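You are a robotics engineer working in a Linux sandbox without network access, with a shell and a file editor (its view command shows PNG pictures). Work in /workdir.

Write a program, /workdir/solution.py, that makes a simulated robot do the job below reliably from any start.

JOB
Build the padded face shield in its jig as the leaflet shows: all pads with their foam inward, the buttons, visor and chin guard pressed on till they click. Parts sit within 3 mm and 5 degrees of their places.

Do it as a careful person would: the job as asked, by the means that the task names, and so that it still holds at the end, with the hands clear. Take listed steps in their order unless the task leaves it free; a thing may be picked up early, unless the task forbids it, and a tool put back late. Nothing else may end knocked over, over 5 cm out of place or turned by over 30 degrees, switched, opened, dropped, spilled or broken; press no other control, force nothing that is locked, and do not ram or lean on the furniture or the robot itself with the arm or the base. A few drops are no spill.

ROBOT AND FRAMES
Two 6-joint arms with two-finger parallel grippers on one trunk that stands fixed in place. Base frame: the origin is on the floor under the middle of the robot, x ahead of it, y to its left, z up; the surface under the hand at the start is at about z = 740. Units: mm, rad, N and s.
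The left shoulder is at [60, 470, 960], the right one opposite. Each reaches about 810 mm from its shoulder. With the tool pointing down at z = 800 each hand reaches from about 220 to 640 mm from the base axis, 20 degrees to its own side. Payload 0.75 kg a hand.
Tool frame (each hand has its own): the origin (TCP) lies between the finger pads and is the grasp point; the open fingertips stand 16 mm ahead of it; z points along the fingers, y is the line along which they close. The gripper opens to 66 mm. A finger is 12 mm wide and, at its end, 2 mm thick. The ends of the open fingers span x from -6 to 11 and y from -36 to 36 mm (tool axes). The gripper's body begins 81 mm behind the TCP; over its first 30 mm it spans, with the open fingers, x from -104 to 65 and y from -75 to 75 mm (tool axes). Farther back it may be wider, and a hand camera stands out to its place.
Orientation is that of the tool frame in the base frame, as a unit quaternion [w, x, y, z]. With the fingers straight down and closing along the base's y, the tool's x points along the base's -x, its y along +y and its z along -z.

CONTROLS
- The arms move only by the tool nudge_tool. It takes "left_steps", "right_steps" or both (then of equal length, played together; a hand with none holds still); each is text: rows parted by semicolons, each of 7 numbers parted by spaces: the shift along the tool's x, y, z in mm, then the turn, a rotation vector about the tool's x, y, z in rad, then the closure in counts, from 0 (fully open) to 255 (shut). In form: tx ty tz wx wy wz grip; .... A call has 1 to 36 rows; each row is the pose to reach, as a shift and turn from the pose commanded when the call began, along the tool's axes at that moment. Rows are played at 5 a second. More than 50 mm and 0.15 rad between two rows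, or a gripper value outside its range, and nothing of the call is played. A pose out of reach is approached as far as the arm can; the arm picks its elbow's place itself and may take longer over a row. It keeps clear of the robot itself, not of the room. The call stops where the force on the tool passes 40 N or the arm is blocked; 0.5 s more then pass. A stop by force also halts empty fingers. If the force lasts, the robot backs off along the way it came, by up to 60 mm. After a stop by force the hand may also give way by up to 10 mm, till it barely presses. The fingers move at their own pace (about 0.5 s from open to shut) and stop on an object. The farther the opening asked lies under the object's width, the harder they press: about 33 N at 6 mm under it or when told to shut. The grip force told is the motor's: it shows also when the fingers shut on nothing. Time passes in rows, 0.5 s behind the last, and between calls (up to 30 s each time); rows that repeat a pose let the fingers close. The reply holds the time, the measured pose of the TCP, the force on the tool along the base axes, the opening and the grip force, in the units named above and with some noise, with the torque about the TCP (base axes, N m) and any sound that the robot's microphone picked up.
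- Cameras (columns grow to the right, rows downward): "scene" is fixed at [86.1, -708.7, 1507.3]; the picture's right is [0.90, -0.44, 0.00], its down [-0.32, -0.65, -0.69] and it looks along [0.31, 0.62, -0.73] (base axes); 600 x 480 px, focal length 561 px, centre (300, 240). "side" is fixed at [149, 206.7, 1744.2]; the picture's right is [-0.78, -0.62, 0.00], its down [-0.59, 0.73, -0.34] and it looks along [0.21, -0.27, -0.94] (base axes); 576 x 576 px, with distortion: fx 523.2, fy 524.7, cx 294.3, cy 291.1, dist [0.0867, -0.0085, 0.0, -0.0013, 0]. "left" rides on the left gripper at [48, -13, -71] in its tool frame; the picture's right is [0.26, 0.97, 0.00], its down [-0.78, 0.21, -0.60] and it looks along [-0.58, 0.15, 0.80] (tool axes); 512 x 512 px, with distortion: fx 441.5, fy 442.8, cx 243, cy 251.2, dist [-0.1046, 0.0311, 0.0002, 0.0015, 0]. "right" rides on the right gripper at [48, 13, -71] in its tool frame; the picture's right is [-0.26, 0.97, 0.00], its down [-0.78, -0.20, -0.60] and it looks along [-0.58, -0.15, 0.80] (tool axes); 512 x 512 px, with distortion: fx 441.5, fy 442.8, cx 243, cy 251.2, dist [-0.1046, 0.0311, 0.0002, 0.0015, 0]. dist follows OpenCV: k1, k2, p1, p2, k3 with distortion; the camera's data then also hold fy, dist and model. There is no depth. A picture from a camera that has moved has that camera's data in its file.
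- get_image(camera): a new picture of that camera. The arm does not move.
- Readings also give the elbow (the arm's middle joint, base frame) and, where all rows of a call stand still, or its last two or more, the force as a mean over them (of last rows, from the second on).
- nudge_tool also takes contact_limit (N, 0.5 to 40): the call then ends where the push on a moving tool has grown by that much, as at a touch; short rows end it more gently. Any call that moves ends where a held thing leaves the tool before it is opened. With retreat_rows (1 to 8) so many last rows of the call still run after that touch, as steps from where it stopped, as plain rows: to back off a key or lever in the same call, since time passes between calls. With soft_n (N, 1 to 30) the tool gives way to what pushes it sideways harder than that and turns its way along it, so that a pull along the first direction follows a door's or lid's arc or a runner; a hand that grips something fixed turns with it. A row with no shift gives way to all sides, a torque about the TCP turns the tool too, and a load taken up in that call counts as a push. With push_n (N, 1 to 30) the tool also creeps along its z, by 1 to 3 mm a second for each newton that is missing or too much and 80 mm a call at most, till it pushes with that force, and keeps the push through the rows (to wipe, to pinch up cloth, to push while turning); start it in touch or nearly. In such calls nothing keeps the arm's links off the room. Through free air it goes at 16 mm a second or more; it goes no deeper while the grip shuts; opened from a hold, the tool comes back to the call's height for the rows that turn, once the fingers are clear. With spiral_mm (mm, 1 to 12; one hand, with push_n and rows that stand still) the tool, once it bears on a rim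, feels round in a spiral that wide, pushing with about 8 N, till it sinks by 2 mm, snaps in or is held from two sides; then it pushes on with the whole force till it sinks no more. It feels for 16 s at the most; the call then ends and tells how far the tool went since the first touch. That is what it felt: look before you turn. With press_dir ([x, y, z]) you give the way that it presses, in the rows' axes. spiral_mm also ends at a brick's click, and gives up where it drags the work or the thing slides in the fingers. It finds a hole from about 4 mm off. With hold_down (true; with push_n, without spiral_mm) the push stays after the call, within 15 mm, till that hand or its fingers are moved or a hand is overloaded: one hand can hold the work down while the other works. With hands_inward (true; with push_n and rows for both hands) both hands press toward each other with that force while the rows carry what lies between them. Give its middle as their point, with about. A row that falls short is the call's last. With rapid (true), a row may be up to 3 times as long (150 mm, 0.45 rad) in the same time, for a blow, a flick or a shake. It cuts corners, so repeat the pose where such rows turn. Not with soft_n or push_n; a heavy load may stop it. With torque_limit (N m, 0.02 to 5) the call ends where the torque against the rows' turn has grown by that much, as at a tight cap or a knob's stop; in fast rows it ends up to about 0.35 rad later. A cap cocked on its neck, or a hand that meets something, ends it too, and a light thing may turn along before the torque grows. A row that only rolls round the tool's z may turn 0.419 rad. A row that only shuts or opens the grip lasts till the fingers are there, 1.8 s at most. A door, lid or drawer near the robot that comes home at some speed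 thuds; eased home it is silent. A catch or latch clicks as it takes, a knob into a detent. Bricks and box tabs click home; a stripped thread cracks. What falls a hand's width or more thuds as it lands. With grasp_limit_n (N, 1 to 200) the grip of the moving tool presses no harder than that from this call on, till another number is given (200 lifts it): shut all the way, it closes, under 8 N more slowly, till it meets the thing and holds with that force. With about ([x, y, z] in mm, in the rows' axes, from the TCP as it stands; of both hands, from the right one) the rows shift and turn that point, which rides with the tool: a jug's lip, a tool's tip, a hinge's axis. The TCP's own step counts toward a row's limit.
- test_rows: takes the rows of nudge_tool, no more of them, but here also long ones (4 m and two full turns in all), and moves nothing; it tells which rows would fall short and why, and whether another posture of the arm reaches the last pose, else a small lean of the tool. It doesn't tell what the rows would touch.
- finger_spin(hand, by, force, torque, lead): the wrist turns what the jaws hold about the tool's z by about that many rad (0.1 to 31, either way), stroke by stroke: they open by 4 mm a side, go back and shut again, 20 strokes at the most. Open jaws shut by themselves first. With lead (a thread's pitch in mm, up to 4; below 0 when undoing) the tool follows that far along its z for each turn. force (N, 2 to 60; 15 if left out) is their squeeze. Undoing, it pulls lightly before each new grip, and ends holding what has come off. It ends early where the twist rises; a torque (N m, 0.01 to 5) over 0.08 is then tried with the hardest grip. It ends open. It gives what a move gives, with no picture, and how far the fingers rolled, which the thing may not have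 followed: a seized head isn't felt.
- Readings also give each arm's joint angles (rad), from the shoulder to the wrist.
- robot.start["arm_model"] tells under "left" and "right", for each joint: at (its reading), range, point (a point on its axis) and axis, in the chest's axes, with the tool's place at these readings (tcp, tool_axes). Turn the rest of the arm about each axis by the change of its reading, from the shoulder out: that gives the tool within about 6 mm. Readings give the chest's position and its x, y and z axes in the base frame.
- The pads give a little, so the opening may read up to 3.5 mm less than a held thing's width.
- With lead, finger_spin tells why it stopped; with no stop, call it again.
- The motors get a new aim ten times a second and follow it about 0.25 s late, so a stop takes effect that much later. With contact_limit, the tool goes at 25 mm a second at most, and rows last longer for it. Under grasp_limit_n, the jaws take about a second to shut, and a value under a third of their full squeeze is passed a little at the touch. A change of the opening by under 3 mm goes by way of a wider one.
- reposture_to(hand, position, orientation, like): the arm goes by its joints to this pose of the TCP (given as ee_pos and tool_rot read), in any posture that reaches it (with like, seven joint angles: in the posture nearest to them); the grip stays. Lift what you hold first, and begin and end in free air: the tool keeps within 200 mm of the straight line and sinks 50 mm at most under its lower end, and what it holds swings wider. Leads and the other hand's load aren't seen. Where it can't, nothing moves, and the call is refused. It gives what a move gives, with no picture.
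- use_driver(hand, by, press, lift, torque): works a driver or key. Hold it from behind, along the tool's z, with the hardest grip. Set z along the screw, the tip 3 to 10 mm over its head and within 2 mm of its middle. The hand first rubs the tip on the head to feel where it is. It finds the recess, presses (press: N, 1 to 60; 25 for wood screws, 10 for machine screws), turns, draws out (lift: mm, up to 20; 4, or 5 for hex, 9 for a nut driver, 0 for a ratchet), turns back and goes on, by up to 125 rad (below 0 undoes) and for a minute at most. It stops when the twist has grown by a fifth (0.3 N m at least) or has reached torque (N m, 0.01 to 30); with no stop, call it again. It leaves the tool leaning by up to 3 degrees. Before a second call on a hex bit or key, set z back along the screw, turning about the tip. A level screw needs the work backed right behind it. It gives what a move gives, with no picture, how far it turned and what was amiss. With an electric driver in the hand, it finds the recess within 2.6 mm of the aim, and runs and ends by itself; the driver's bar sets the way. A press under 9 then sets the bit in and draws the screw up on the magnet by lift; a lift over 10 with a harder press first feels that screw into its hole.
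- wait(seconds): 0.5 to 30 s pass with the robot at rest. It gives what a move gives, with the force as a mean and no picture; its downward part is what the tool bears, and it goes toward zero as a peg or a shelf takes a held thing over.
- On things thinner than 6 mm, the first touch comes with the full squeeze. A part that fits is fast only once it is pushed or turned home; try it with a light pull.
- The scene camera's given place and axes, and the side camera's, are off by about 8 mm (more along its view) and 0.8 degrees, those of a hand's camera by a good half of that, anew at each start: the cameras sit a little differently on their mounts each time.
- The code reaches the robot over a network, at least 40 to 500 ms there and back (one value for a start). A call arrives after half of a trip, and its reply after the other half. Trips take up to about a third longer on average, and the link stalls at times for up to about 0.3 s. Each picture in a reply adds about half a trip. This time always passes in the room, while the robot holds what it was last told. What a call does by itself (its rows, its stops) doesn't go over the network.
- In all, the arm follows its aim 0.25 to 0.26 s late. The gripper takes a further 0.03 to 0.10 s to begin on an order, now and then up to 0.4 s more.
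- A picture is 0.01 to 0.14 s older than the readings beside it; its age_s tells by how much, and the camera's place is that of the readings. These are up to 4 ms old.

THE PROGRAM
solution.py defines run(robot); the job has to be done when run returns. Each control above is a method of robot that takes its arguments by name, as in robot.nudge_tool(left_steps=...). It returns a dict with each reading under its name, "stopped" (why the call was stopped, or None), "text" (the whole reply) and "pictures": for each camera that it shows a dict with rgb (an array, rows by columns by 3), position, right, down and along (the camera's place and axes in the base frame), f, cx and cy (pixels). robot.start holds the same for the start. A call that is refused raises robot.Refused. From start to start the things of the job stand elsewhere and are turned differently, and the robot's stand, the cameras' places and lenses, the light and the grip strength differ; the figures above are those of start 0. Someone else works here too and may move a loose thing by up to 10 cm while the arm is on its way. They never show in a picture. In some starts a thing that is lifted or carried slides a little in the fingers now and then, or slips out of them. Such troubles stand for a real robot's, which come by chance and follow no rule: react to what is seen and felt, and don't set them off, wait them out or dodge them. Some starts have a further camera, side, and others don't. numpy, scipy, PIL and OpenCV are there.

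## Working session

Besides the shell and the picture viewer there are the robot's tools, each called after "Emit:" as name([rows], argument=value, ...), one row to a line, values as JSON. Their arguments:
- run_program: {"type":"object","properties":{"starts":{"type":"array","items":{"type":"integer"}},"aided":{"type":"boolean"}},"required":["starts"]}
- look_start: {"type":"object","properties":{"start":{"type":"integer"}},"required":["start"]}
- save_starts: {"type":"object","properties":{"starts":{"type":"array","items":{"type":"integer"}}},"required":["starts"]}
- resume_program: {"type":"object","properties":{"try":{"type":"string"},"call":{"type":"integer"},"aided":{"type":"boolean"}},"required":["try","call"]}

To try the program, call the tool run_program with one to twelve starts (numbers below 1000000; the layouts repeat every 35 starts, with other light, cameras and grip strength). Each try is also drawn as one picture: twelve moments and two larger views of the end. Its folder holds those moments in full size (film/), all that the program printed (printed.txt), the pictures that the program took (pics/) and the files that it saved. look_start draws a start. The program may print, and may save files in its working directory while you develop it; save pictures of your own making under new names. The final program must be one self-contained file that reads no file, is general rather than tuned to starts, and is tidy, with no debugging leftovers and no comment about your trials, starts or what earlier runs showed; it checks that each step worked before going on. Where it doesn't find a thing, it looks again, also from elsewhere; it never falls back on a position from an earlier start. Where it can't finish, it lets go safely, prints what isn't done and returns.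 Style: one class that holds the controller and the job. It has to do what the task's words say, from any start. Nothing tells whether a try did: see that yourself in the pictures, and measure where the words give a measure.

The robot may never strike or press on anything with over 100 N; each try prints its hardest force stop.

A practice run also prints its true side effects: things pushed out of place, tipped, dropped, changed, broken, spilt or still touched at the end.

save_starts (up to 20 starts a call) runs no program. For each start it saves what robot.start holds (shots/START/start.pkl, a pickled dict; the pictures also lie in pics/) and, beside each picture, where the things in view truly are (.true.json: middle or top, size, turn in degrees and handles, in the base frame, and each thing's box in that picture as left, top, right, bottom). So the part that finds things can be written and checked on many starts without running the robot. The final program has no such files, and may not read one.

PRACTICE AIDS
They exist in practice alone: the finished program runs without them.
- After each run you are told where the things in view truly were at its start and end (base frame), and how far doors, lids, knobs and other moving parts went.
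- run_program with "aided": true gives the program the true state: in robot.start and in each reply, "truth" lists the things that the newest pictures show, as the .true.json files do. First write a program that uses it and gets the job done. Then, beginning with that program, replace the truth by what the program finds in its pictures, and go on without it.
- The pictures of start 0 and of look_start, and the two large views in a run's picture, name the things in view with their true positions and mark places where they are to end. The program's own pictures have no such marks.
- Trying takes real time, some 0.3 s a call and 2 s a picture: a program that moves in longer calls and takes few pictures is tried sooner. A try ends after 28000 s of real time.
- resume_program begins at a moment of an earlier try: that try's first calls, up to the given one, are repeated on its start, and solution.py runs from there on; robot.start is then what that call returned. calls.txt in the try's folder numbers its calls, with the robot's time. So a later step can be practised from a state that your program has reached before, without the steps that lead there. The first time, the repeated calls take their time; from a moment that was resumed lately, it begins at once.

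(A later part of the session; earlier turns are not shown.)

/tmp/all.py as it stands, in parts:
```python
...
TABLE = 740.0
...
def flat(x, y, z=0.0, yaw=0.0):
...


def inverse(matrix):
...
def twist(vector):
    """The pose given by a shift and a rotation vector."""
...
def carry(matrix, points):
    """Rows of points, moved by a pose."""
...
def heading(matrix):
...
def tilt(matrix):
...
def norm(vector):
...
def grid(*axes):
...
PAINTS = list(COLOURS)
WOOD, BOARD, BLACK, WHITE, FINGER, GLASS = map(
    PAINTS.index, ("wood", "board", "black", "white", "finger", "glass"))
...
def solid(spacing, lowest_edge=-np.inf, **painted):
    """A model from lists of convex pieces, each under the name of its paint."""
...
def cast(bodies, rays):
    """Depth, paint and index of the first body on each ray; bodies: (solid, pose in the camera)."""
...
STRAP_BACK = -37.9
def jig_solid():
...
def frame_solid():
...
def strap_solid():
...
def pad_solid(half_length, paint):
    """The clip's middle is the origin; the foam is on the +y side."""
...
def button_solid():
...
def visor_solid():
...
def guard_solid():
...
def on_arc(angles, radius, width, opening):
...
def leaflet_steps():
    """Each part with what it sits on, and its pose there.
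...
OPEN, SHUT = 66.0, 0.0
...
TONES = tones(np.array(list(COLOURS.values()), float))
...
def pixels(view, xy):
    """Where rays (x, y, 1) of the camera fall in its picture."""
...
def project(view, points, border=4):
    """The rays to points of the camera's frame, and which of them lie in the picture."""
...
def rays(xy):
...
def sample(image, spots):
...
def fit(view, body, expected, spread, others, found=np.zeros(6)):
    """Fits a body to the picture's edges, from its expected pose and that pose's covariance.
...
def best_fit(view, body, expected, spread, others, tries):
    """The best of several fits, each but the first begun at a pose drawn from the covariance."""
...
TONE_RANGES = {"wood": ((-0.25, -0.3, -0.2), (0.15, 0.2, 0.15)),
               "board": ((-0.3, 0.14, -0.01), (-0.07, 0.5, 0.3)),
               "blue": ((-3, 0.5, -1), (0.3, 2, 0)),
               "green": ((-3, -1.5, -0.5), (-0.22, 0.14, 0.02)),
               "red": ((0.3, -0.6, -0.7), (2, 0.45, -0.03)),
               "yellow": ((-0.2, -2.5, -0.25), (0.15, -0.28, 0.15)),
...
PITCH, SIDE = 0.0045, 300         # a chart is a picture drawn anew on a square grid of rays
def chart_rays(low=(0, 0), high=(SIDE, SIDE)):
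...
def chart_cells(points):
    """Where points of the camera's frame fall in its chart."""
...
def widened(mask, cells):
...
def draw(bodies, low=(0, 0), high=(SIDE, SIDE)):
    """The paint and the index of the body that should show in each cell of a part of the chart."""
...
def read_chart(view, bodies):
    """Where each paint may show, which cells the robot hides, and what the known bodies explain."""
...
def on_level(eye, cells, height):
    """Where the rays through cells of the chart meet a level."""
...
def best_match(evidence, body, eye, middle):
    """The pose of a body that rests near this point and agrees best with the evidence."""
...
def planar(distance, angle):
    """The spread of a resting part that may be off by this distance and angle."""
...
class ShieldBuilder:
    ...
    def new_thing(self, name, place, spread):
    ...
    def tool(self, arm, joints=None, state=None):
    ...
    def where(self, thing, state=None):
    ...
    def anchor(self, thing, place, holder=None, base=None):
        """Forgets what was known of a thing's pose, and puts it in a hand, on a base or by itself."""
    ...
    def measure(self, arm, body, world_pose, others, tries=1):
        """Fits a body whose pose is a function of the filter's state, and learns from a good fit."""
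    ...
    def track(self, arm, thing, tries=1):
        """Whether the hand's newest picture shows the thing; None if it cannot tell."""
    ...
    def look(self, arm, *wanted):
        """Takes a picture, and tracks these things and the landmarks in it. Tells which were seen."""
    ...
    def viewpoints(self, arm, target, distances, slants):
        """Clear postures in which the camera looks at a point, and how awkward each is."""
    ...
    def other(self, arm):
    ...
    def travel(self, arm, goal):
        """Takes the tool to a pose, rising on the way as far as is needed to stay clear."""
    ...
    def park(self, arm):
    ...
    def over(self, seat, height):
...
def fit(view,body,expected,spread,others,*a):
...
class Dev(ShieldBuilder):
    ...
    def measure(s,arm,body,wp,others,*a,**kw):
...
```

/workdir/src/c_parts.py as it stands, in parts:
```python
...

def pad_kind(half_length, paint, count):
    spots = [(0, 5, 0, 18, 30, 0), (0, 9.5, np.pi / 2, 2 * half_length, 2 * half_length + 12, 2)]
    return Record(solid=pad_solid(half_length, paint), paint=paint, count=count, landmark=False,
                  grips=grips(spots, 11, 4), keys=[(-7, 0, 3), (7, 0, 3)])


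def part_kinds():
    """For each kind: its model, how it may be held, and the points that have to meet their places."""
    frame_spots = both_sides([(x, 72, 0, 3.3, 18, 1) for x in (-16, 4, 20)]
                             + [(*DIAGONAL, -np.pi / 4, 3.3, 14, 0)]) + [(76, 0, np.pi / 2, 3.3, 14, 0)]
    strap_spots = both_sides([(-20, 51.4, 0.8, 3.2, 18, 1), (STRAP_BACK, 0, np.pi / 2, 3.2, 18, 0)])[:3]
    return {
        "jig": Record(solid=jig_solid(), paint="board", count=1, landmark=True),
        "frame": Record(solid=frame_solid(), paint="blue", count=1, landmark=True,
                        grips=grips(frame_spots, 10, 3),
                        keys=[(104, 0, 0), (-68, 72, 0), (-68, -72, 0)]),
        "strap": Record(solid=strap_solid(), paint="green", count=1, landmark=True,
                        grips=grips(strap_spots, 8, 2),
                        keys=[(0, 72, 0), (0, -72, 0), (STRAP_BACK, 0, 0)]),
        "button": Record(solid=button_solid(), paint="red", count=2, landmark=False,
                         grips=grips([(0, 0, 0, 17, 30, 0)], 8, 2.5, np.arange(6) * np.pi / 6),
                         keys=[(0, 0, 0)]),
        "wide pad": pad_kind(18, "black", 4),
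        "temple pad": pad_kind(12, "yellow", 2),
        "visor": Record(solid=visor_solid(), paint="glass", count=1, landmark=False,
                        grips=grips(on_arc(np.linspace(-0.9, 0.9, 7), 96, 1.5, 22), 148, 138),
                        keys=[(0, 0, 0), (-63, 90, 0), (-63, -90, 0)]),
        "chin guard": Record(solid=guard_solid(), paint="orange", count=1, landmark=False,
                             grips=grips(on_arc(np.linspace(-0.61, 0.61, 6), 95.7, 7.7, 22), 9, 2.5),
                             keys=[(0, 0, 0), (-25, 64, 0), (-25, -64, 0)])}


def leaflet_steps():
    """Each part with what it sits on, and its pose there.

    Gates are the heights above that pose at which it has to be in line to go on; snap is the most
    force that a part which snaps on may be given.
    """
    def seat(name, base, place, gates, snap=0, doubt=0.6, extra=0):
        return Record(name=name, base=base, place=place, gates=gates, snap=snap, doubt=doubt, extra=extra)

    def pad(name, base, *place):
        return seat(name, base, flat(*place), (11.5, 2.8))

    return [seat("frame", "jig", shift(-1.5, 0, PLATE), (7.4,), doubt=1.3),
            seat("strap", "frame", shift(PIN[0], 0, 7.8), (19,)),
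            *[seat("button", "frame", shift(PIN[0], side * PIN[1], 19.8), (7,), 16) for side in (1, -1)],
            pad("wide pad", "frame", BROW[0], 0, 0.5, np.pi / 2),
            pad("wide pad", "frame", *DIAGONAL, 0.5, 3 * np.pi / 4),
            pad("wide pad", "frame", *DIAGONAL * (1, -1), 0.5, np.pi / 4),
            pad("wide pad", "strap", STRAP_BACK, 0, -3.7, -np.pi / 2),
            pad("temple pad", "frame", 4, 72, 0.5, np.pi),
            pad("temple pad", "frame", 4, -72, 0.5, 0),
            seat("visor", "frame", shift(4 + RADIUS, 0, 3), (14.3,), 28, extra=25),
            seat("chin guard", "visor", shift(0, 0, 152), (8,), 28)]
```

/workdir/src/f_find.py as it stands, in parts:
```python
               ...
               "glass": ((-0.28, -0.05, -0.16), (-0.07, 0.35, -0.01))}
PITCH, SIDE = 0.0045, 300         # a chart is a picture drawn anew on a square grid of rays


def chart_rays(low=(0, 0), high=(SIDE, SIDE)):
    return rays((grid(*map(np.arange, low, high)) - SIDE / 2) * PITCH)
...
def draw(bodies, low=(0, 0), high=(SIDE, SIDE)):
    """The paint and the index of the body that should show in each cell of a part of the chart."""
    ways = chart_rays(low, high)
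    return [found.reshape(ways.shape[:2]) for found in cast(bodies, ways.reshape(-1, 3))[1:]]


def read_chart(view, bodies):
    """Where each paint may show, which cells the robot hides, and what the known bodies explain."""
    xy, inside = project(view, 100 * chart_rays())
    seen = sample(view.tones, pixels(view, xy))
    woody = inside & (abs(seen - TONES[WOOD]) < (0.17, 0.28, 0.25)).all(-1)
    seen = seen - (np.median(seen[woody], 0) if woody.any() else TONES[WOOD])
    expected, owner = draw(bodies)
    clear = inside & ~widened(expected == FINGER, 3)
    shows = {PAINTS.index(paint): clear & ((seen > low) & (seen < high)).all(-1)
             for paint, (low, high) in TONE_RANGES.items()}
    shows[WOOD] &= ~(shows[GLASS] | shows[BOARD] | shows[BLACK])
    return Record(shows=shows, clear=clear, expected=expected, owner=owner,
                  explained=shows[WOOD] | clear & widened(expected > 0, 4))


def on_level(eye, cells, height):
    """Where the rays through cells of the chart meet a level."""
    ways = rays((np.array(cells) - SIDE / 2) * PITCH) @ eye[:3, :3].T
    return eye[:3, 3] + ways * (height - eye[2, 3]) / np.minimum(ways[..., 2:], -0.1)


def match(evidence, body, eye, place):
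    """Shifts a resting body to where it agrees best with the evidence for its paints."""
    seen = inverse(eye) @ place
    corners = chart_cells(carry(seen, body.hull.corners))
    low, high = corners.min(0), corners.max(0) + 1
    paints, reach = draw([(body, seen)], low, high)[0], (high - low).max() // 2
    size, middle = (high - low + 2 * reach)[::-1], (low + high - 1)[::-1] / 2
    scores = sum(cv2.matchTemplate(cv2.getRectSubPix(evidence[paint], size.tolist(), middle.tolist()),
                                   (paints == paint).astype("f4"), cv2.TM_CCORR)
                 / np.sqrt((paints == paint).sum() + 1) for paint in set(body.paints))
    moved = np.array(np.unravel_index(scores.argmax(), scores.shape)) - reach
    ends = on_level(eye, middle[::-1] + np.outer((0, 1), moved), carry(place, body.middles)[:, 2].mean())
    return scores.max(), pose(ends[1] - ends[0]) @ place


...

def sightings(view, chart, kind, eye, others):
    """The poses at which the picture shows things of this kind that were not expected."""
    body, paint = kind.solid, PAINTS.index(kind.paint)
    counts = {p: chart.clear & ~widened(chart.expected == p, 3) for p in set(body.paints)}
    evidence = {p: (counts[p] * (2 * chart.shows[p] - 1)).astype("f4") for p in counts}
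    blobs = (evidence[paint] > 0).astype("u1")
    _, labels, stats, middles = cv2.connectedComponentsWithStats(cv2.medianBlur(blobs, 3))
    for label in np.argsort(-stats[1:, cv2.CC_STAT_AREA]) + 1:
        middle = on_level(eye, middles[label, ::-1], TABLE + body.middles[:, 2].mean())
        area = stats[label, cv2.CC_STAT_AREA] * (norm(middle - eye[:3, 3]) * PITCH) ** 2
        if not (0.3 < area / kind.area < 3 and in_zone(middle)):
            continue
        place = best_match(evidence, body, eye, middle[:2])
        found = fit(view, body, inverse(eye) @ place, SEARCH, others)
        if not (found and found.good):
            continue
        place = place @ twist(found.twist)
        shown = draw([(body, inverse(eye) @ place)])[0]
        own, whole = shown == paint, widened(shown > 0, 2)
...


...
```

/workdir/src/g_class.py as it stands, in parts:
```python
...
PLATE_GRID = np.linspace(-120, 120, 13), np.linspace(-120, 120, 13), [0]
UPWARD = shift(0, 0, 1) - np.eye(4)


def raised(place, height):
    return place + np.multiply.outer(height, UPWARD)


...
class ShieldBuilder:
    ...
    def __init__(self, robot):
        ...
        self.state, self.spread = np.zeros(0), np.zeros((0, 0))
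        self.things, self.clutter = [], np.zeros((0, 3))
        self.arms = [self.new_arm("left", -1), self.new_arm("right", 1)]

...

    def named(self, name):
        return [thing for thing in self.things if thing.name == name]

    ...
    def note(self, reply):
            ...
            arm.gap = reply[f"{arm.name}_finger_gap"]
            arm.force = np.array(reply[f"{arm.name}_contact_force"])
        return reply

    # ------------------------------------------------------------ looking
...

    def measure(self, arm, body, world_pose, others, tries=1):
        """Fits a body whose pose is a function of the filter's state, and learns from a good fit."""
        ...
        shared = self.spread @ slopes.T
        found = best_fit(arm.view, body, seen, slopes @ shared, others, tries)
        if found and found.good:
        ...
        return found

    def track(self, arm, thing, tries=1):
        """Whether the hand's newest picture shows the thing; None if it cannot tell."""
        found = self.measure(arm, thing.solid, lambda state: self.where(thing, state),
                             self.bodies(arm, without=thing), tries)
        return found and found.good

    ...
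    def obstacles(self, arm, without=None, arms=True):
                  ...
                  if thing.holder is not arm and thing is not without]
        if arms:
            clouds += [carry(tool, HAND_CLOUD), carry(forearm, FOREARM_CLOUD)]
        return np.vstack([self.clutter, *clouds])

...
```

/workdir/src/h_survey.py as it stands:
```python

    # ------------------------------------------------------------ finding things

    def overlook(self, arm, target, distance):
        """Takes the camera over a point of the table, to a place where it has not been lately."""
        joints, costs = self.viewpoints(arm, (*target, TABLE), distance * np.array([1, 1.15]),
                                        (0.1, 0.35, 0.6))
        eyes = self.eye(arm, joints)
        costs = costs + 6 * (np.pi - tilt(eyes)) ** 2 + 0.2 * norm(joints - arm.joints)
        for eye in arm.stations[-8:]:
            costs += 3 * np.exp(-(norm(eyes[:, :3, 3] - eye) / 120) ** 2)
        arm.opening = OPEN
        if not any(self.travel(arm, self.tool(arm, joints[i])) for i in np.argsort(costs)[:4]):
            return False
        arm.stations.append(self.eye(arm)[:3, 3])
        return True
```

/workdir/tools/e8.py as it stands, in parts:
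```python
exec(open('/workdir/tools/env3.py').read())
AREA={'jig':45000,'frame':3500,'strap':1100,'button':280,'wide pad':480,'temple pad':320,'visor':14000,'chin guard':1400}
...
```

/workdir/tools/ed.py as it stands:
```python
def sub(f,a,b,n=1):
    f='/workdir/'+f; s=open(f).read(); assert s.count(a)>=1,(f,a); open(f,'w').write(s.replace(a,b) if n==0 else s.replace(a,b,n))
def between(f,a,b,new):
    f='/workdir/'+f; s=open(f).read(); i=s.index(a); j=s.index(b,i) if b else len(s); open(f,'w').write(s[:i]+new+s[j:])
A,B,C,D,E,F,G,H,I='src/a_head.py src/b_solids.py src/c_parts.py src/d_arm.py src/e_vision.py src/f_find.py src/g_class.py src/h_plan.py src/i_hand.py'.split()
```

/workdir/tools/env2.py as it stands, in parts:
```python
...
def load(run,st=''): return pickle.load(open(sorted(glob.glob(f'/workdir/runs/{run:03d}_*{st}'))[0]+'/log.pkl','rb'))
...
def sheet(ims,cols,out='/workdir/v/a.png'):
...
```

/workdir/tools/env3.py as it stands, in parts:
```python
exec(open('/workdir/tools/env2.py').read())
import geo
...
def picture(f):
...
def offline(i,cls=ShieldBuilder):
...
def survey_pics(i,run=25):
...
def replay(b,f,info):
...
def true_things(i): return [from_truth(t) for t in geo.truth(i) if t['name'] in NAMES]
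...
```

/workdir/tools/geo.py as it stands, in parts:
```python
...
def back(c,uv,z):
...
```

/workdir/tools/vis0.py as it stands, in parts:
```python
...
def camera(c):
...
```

```bash
cd /workdir; cp -r src old/src_2030; cat > /tmp/ed1.py <<'E'
exec(open('/workdir/tools/ed.py').read())
S='src/h_survey.py'
# ---- finding
sub(F,'''PITCH, SIDE = 0.0045, 300         # a chart is a picture drawn anew on a square grid of rays
''','''PITCH, SIDE = 0.0045, 300         # a chart is a picture drawn anew on a square grid of rays
SEARCH = np.diag(np.square((3, 3, 3, 0.04, 0.04, 0.06)))    # how far a match in it may be off
ZONE = (170, -660), (830, 540)    # the corners of the part of the table that is searched
''')
between(F,'def read_chart','def on_level','''def read_chart(view, bodies):
    """Where each paint may show, which cells the robot hides, and what the known bodies explain."""
    xy, inside = project(view, 100 * chart_rays())
    inside[[0, -1]] = inside[:, [0, -1]] = False
    seen = sample(view.tones, pixels(view, xy))
    woody = inside & (abs(seen - TONES[WOOD]) < (0.17, 0.28, 0.25)).all(-1)
    seen = seen - (np.median(seen[woody], 0) if woody.any() else TONES[WOOD])
    expected = draw(bodies)
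    clear = inside & ~widened(expected == FINGER, 3)
    shows = {PAINTS.index(paint): clear & ((seen > low) & (seen < high)).all(-1)
             for paint, (low, high) in TONE_RANGES.items()}
    shows[WOOD] &= ~(shows[BOARD] | shows[BLACK] | shows[GLASS] & ~widened(expected == GLASS, 4))
    known = widened((expected != WOOD) & (expected != GLASS), 4)
    return Record(shows=shows, clear=clear, expected=expected, explained=shows[WOOD] | clear & known)


''')
sub(F,'''    """The paint and the index of the body that should show in each cell of a part of the chart."""
    ways = chart_rays(low, high)
    return [found.reshape(ways.shape[:2]) for found in cast(bodies, ways.reshape(-1, 3))[1:]]
''','''    """The paint that should show in each cell of a part of the chart."""
    ways = chart_rays(low, high)
    return cast(bodies, ways.reshape(-1, 3))[1].reshape(ways.shape[:2])
''')
sub(F,'draw([(body, seen)], low, high)[0], (high','draw([(body, seen)], low, high), (high')
between(F,'def sightings',None,'''def blobs(chart, mask, kind, eye):
    """The patches of a mask that lie on the table, free of clutter, and are about a thing's size."""
    _, labels, stats, middles = cv2.connectedComponentsWithStats(cv2.medianBlur(mask.astype("u1"), 3))
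    middles = on_level(eye, middles[:, ::-1], TABLE + kind.solid.middles[:, 2].mean())
    sizes = stats[:, cv2.CC_STAT_AREA] * (norm(middles - eye[:3, 3]) * PITCH) ** 2 / kind.area
    inside = ((middles[:, :2] > ZONE[0]) & (middles[:, :2] < ZONE[1])).all(1)
    for label in np.flatnonzero((inside & (sizes > 0.25) & (sizes < 4))[1:]) + 1:
        blob = labels == label
        ring = widened(blob, 7) & ~widened(blob, 3) & chart.clear
        if chart.explained[ring].sum() > 0.5 * ring.sum():
            yield blob, middles[label, :2]


def sightings(view, chart, kind, eye, others):
    """Poses at which the picture shows things of a kind where none was expected.

    With each comes whether enough of the thing is seen to be sure of it.
    """
    body, paint = kind.solid, PAINTS.index(kind.paint)
    evidence = {p: ((chart.clear & ~widened(chart.expected == p, 3)) * (2 * chart.shows[p] - 1)
                    ).astype("f4") for p in set(body.paints)}
    taken = np.zeros((SIDE, SIDE), bool)
    for blob, middle in blobs(chart, evidence[paint] > 0, kind, eye):
        if taken[blob].any():
            continue
        place = best_match(evidence, body, eye, middle)
        found = fit(view, body, inverse(eye) @ place, SEARCH, others)
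        if found and found.good:
            place = place @ twist(found.twist)
            shown = draw([(body, inverse(eye) @ place)])
            own, whole = shown == paint, widened(shown != WOOD, 2)
            if (evidence[paint][own] > 0).sum() > 0.55 * chart.clear[own].sum() and whole[blob].mean() > 0.7:
                taken |= whole
                yield place, found.share > 0.75 and chart.clear[own].mean() > kind.in_view


# ---------------------------------------------------------------- the map of what else stands there

MAP = grid(np.arange(190, 950, 15), np.arange(-700, 560, 15), TABLE + np.arange(0, 281, 20))
ROOF = grid(np.arange(210, 900, 25), np.arange(-690, 520, 25), [TABLE + 165]).reshape(-1, 3)


def clutter_points(tops):
    """Points on whatever may stand on the table, from the levels above which it was seen to be free.

    Things are taken to rise from their near edge no more steeply than the leaflet, which leans back.
    """
    tops = cv2.morphologyEx(tops, cv2.MORPH_OPEN, np.ones((3, 3)), borderType=cv2.BORDER_REPLICATE)
    rows = np.arange(len(tops))[:, None]
    behind = rows - np.maximum.accumulate(np.where(tops == TABLE, rows, -1))
    tops = np.minimum(tops, TABLE + np.where(behind > rows, 0, 10 + 26 * behind))
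    lowest = cv2.erode(tops, np.ones((3, 3)))
    levels = MAP[..., 2]
    return MAP[(levels > TABLE) & (levels <= tops[..., None]) & (levels > lowest[..., None] - 20)]


''')
# ---- kinds
sub(C,'''def pad_kind(half_length, paint, count):''','''def kind(body, paint, area, count=1, landmark=False, in_view=0.8, **handling):
    """Area: about how much of its paint shows from above. Landmarks are tracked in every picture."""
    return Record(solid=body, paint=paint, area=area, count=count, landmark=landmark,
                  in_view=in_view, **handling)


def pad_kind(half_length, paint, count):''')
between(C,'    return Record(solid=pad_solid(half_length, paint)','def part_kinds','''    return kind(pad_solid(half_length, paint), paint, 28 * half_length, count,
                grips=grips(spots, 11, 4), keys=[(-7, 0, 3), (7, 0, 3)])


''')
between(C,'        "jig": Record','def leaflet_steps','''        "jig": kind(jig_solid(), "board", 45000, landmark=True, in_view=0.6),
        "frame": kind(frame_solid(), "blue", 4000, landmark=True, grips=grips(frame_spots, 10, 3),
                      keys=[(104, 0, 0), (-68, 72, 0), (-68, -72, 0)]),
        "strap": kind(strap_solid(), "green", 1400, landmark=True, in_view=0.9,
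                      grips=grips(strap_spots, 8, 2),
                      keys=[(0, 72, 0), (0, -72, 0), (STRAP_BACK, 0, 0)]),
        "button": kind(button_solid(), "red", 330, 2, keys=[(0, 0, 0)],
                       grips=grips([(0, 0, 0, 17, 30, 0)], 8, 2.5, np.arange(6) * np.pi / 6)),
        "wide pad": pad_kind(18, "black", 4),
        "temple pad": pad_kind(12, "yellow", 2),
        "visor": kind(visor_solid(), "glass", 11000,
                      grips=grips(on_arc(np.linspace(-0.9, 0.9, 7), 96, 1.5, 22), 148, 138),
                      keys=[(0, 0, 0), (-63, 90, 0), (-63, -90, 0)]),
        "chin guard": kind(guard_solid(), "orange", 1900, in_view=0.9,
                           grips=grips(on_arc(np.linspace(-0.61, 0.61, 6), 95.7, 7.7, 22), 9, 2.5),
                           keys=[(0, 0, 0), (-25, 64, 0), (-25, -64, 0)])}


''')
sub(C,'''        return Record(name=name, base=base, place=place, gates=gates, snap=snap, doubt=doubt, extra=extra)''','''        return Record(name=name, base=base, place=place, gates=gates, snap=snap, doubt=doubt,
                      extra=extra, part=None)''')
# ---- class
sub(G,'''        self.things, self.clutter = [], np.zeros((0, 3))
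''','''        self.things, self.seats, self.snaps = [], leaflet_steps(), 0
        self.tops, self.clutter = MAP[..., -1, 2], np.zeros((0, 3))
''')
sub(G,'''    def named(self, name):''','''    def forget(self, thing):
        self.anchor(thing, thing.place)
        self.things.remove(thing)

    def named(self, name):''')
sub(G,'''    def measure(self, arm, body, world_pose, others, tries=1):''','''    def measure(self, arm, body, world_pose, others, tries=1, search=None):''')
sub(G,'''        found = best_fit(arm.view, body, seen, slopes @ shared, others, tries)''','''        search = slopes @ shared if search is None else search
        found = best_fit(arm.view, body, seen, search, others, tries)''')
sub(G,'''    def track(self, arm, thing, tries=1):''','''    def track(self, arm, thing, **how):''')
sub(G,'''self.bodies(arm, without=thing), tries)''','''self.bodies(arm, without=thing), **how)''')
sub(G,'''            arm.force = np.array(reply[f"{arm.name}_contact_force"])
''','''            arm.force = np.array(reply[f"{arm.name}_contact_force"])
        self.snaps += "snap" in reply["text"]
''')
sub(G,'''        if arms:
            clouds +=''','''        if not self.named("visor"):
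            clouds.append(ROOF)
        if arms:
            clouds +=''')
open('/workdir/'+S,'w').write('''
    # ------------------------------------------------------------ finding things

    def in_view(self, arm, thing):
        """How much of a thing should be in sight of the hand's camera."""
        points = carry(inverse(self.eye(arm)) @ self.where(thing), thing.solid.cloud[::3])
        xy, inside = project(arm.view, points)
        return (inside & (cast(self.bodies(arm, thing), rays(xy))[0] > points[:, 2])).mean()

    def add(self, arm, name, place, unseen):
        """Takes in a thing that was sighted, in the stead of an unseen one that it must be."""
        reach = 45 if len(self.named(name)) < self.kinds[name].count else np.inf
        gaps = [(norm((self.where(thing) - place)[:3, 3]), index)
                for index, thing in enumerate(unseen) if thing.name == name]
        if gaps and min(gaps)[0] < reach:
            self.forget(unseen.pop(min(gaps)[1]))
        if len(self.named(name)) < self.kinds[name].count:
            thing = self.new_thing(name, flat(*place[:2, 3], TABLE, heading(place)), planar(100, 0.5))
            if not self.track(arm, thing, search=SEARCH):
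                self.forget(thing)

    def scan(self, arm):
        """Takes a picture, forgets what has gone, finds what is new, and maps the free table.

        Gives the places of things that were only partly seen.
        """
        things = sorted(self.things, key=lambda thing: -thing.kind.area)
        unseen, leads = [], []
        for thing, seen in zip(things, self.look(arm, *things)):
            if not (seen or thing.fitted or thing.holder or thing.name == "jig"):
                if self.in_view(arm, thing) > 0.7:
                    self.forget(thing)
                else:
                    unseen.append(thing)
        for name, kind in self.kinds.items():
            if len(self.named(name)) < kind.count or name in (thing.name for thing in unseen):
                bodies = self.bodies(arm)
                for place, sure in sightings(arm.view, read_chart(arm.view, bodies), kind,
                                             self.eye(arm), bodies):
                    if sure:
                        self.add(arm, name, place, unseen)
                    else:
                        leads.append((name, carry(place, kind.solid.middles).mean(0)[:2]))
            if not self.named("jig"):
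                return leads
        cells = np.clip(chart_cells(carry(inverse(self.eye(arm)), MAP)), 0, SIDE - 1)
        free = read_chart(arm.view, self.bodies(arm)).explained[cells[..., 0], cells[..., 1]]
        self.tops = np.minimum(self.tops, np.where(free, MAP[..., 2], np.inf).min(2))
        self.clutter = clutter_points(self.tops)
        return leads

    def overlook(self, arm, target, distance):
        """Scans the table round a point, from a place where the camera has not been lately."""
        self.park(self.other(arm))
        joints, costs = self.viewpoints(arm, (*target, TABLE), distance * np.array([1, 1.15, 1.35]),
                                        (0.1, 0.35, 0.6))
        eyes = self.eye(arm, joints)
        costs = (costs + 6 * (np.pi - tilt(eyes)) ** 2 + 0.2 * norm(joints - arm.joints)
                 + 0.01 * norm(eyes[:, :3, 3] - (*target, TABLE)))
        for eye in arm.stations[-8:]:
            costs += 3 * np.exp(-(norm(eyes[:, :3, 3] - eye) / 120) ** 2)
        arm.opening = OPEN
        if not any(self.travel(arm, self.tool(arm, joints[i])) for i in np.argsort(costs)[:4]):
            return []
        arm.stations.append(self.eye(arm)[:3, 3])
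        return self.scan(arm)

    def nearer_arm(self, target):
        return self.arms[int(target[1] < 0)]

    def missing(self):
        return [name for name, kind in self.kinds.items() if len(self.named(name)) < kind.count]

    def search(self, names, targets):
        """Looks at these points, and at what it glimpses, till all things of these names are found."""
        leads, targets = [], list(targets)
        for _ in range(2 * len(targets)):
            wanted = set(names) & set(self.missing())
            leads = [lead for lead in leads if lead[0] in wanted]
            if not (wanted and targets):
                return
            target = leads.pop()[1] if leads else targets.pop(0)
            leads = self.overlook(self.nearer_arm(target), target, 360)

    def survey(self):
        """Finds the jig, learns on it how both arms are off, and looks the whole table over."""
        self.search(["jig"], RASTER[np.argsort(norm(RASTER - RASTER.mean(0)))])
        if not self.named("jig"):
            raise Setback("the jig is not found")
        middle = self.where(self.named("jig")[0])[:2, 3]
        for arm, spots in zip(self.arms, (QUARTERS[4:], QUARTERS[:4])):
            for target, distance in [(middle, 380), (middle, 280)] + [(spot, 380) for spot in spots]:
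                self.overlook(arm, target, distance)
''')
sub(G,'''UPWARD =''','''QUARTERS = np.array([(330, -200), (330, -470), (620, -470), (620, -200), (330, 280), (620, 280)])
RASTER = grid((450, 300, 600), np.arange(-500, 401, 150)).reshape(-1, 2)
UPWARD =''')
sub(G,'''def raised(place''','''class_Setback

def raised(place''')
sub(G,'class_Setback\n\n','Setback = RuntimeError          # what a step raises when it has not worked\n\n\n')
E
python3 /tmp/ed1.py; cat > tools/e10.py <<'E'
exec(open('/workdir/tools/env3.py').read())
ims=[]
for i in map(int,sys.argv[2:]):
    b=offline(i); T=true_things(i); t0=time.time(); P=survey_pics(i); nl=0
    for k in (8,9,10,11,2,3,4,6,7,5):
        arm=replay(b,*P[k]); nl+=len(b.scan(arm))
    errs=[]
    for t in b.things:
        if t.name=='jig': continue
        W=b.where(t); e=min((norm((Q-W)[:2,3]),np.degrees(heading(inverse(Q)@W))) for n,Q in T if n==t.name); errs.append('%s %.0f/%.0f'%(t.name[:4],e[0],0 if t.name=='button' else e[1]))
    print(i,'%.0fs'%(time.time()-t0),'slots',(len(b.state)-66)//6,'leads',nl,'missing',b.missing(),' '.join(errs),len(b.clutter))
    H=np.zeros(MAP.shape[:2]); ij=((b.clutter[:,:2]-MAP[0,0,0,:2])/15).round().astype(int); np.maximum.at(H,tuple(ij.T),b.clutter[:,2]-TABLE)
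    im=cv2.applyColorMap((H/280*255).astype('u1'),cv2.COLORMAP_JET); im[H==0]=(150,200,230); im[(H==0)&(b.tops>TABLE)]=(120,120,120); im=cv2.resize(im,None,fx=7,fy=7,interpolation=0)
    for t in b.things:
        for p in carry(b.where(t),t.solid.cloud): cv2.circle(im,tuple((((p[:2]-MAP[0,0,0,:2])/15+0.5)*7)[::-1].astype(int).tolist()),0,(0,0,0),-1)
    ims.append(im[::-1,::-1])
pickle.dump(ims,open(sys.argv[1],'wb'))
E
export OMP_NUM_THREADS=1 OPENBLAS_NUM_THREADS=1; (python3 tools/e10.py /tmp/m1 0 1 3 4 6 7 & python3 tools/e10.py /tmp/m2 10 13 21 30 31 32; wait) 2>&1 | tail -30; rm -f v/a.png; python3 -c "
exec(open('/workdir/tools/env2.py').read()); sheet(pickle.load(open('/tmp/m1','rb'))+pickle.load(open('/tmp/m2','rb')),3)"
```

```text
Traceback (most recent call last):
  File "/workdir/tools/e10.py", line 6, in <module>
    arm=replay(b,*P[k]); nl+=len(b.scan(arm))
                                 ~~~~~~^^^^^
  File "/tmp/all.py", line 1274, in scan
    for thing, seen in zip(things, self.look(arm, *things)):
                                   ~~~~~~~~~^^^^^^^^^^^^^^
  File "/tmp/all.py", line 1010, in look
    self.snap(arm)
    ~~~~~~~~~^^^^^
  File "/tmp/all.py", line 1004, in snap
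    picture = self.robot.get_image(camera=arm.name)["pictures"][arm.name]
              ^^^^^^^^^^^^^^^^^^^^
AttributeError: type object 'R0' has no attribute 'get_image'
Traceback (most recent call last):
  File "/workdir/tools/e10.py", line 6, in <module>
    arm=replay(b,*P[k]); nl+=len(b.scan(arm))
                                 ~~~~~~^^^^^
  File "/tmp/all.py", line 1274, in scan
    for thing, seen in zip(things, self.look(arm, *things)):
                                   ~~~~~~~~~^^^^^^^^^^^^^^
  File "/tmp/all.py", line 1010, in look
    self.snap(arm)
    ~~~~~~~~~^^^^^
  File "/tmp/all.py", line 1004, in snap
    picture = self.robot.get_image(camera=arm.name)["pictures"][arm.name]
              ^^^^^^^^^^^^^^^^^^^^
AttributeError: type object 'R0' has no attribute 'get_image'Traceback (most recent call last):
  File "<string>", line 2, in <module>
    exec(open('/workdir/tools/env2.py').read()); sheet(pickle.load(open('/tmp/m1','rb'))+pickle.load(open('/tmp/m2','rb')),3)
                                                                   ~~~~^^^^^^^^^^^^^^^^
FileNotFoundError: [Errno 2] No such file or directory: '/tmp/m1'
```

View /workdir/v/a.png

```text
The path /workdir/v/a.png does not exist. Please provide a valid path.
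```

```bash
cd /workdir; sed -i 's/    b=offline(i); T=true_things(i); t0=time.time(); P=survey_pics(i); nl=0/    b=offline(i); b.snap=lambda arm:None; T=true_things(i); t0=time.time(); P=survey_pics(i); nl=0/' tools/e10.py
cat > tools/m.sh <<'E'
cd /workdir; export OMP_NUM_THREADS=1 OPENBLAS_NUM_THREADS=1; (python3 tools/e10.py /tmp/m1 0 1 3 4 6 7 & python3 tools/e10.py /tmp/m2 10 13 21 30 31 32; wait) 2>&1 | tail -30; rm -f v/a.png; python3 -c "
exec(open('/workdir/tools/env2.py').read()); sheet(pickle.load(open('/tmp/m1','rb'))+pickle.load(open('/tmp/m2','rb')),3)"
E
bash tools/m.sh
```

```text
0 26s slots 13 leads 5 missing [] fram 3/0 butt 5/0 butt 6/0 wide 6/0 wide 6/-0 temp 6/2 stra 4/0 wide 7/0 temp 7/-1 viso 9/1 wide 8/-0 chin 6/1 3727
1 25s slots 12 leads 8 missing ['chin guard'] wide 3/-1 wide 4/0 butt 2/0 temp 5/-0 fram 1/-0 stra 3/-0 wide 3/-1 temp 5/-0 viso 5/-1 butt 3/0 wide 5/-1 3617
3 30s slots 12 leads 6 missing ['chin guard'] butt 6/0 butt 6/0 temp 5/-2 wide 5/-1 temp 4/-0 fram 6/-0 stra 5/-0 wide 5/0 wide 5/0 wide 6/-0 viso 6/1 3773
4 35s slots 14 leads 4 missing [] butt 5/0 butt 4/0 wide 6/-1 wide 5/0 temp 5/-1 wide 3/-1 fram 7/-1 stra 8/-0 wide 5/0 chin 1/-0 temp 5/0 viso 6/-1 2889
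6 23s slots 12 leads 7 missing ['visor'] stra 9/-0 butt 8/0 butt 6/0 wide 6/-1 wide 6/-0 wide 6/0 temp 7/-1 fram 8/-1 temp 6/0 wide 5/-1 chin 5/-1 3102
7 27s slots 12 leads 10 missing ['temple pad', 'visor'] butt 6/0 butt 5/0 wide 7/-0 wide 4/-0 wide 8/-1 wide 6/-1 fram 4/0 stra 6/-0 chin 8/-0 temp 9/-1 3056
10 24s slots 10 leads 3 missing ['wide pad', 'temple pad', 'visor', 'chin guard'] fram 4/1 butt 5/0 butt 5/0 wide 6/0 stra 7/1 wide 8/1 wide 9/1 temp 10/1 2693
13 24s slots 11 leads 11 missing ['visor', 'chin guard'] fram 4/-0 wide 4/0 butt 4/0 butt 4/0 wide 4/-1 wide 4/-0 wide 4/-0 temp 4/1 stra 3/0 temp 4/0 3229
21 30s slots 11 leads 8 missing ['frame', 'strap'] butt 5/0 wide 5/0 temp 4/-2 wide 5/-0 wide 6/-0 wide 5/-1 butt 4/0 temp 6/1 chin 5/-0 viso 5/-0 3144
30 31s slots 13 leads 8 missing [] fram 6/-0 butt 6/0 wide 7/0 temp 8/1 temp 7/-1 wide 7/-0 stra 8/0 butt 8/0 wide 7/0 chin 8/0 wide 8/0 viso 8/0 3577
31 32s slots 12 leads 13 missing ['temple pad'] butt 3/0 fram 4/0 butt 5/0 wide 4/0 stra 5/1 wide 6/1 wide 7/0 wide 7/1 viso 6/1 chin 6/1 3016
32 25s slots 13 leads 5 missing [] butt 5/0 butt 5/0 temp 6/-1 temp 5/-0 wide 5/0 wide 4/-1 wide 3/-1 chin 5/0 fram 6/-0 wide 6/0 stra 6/0 viso 5/0 3468
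```

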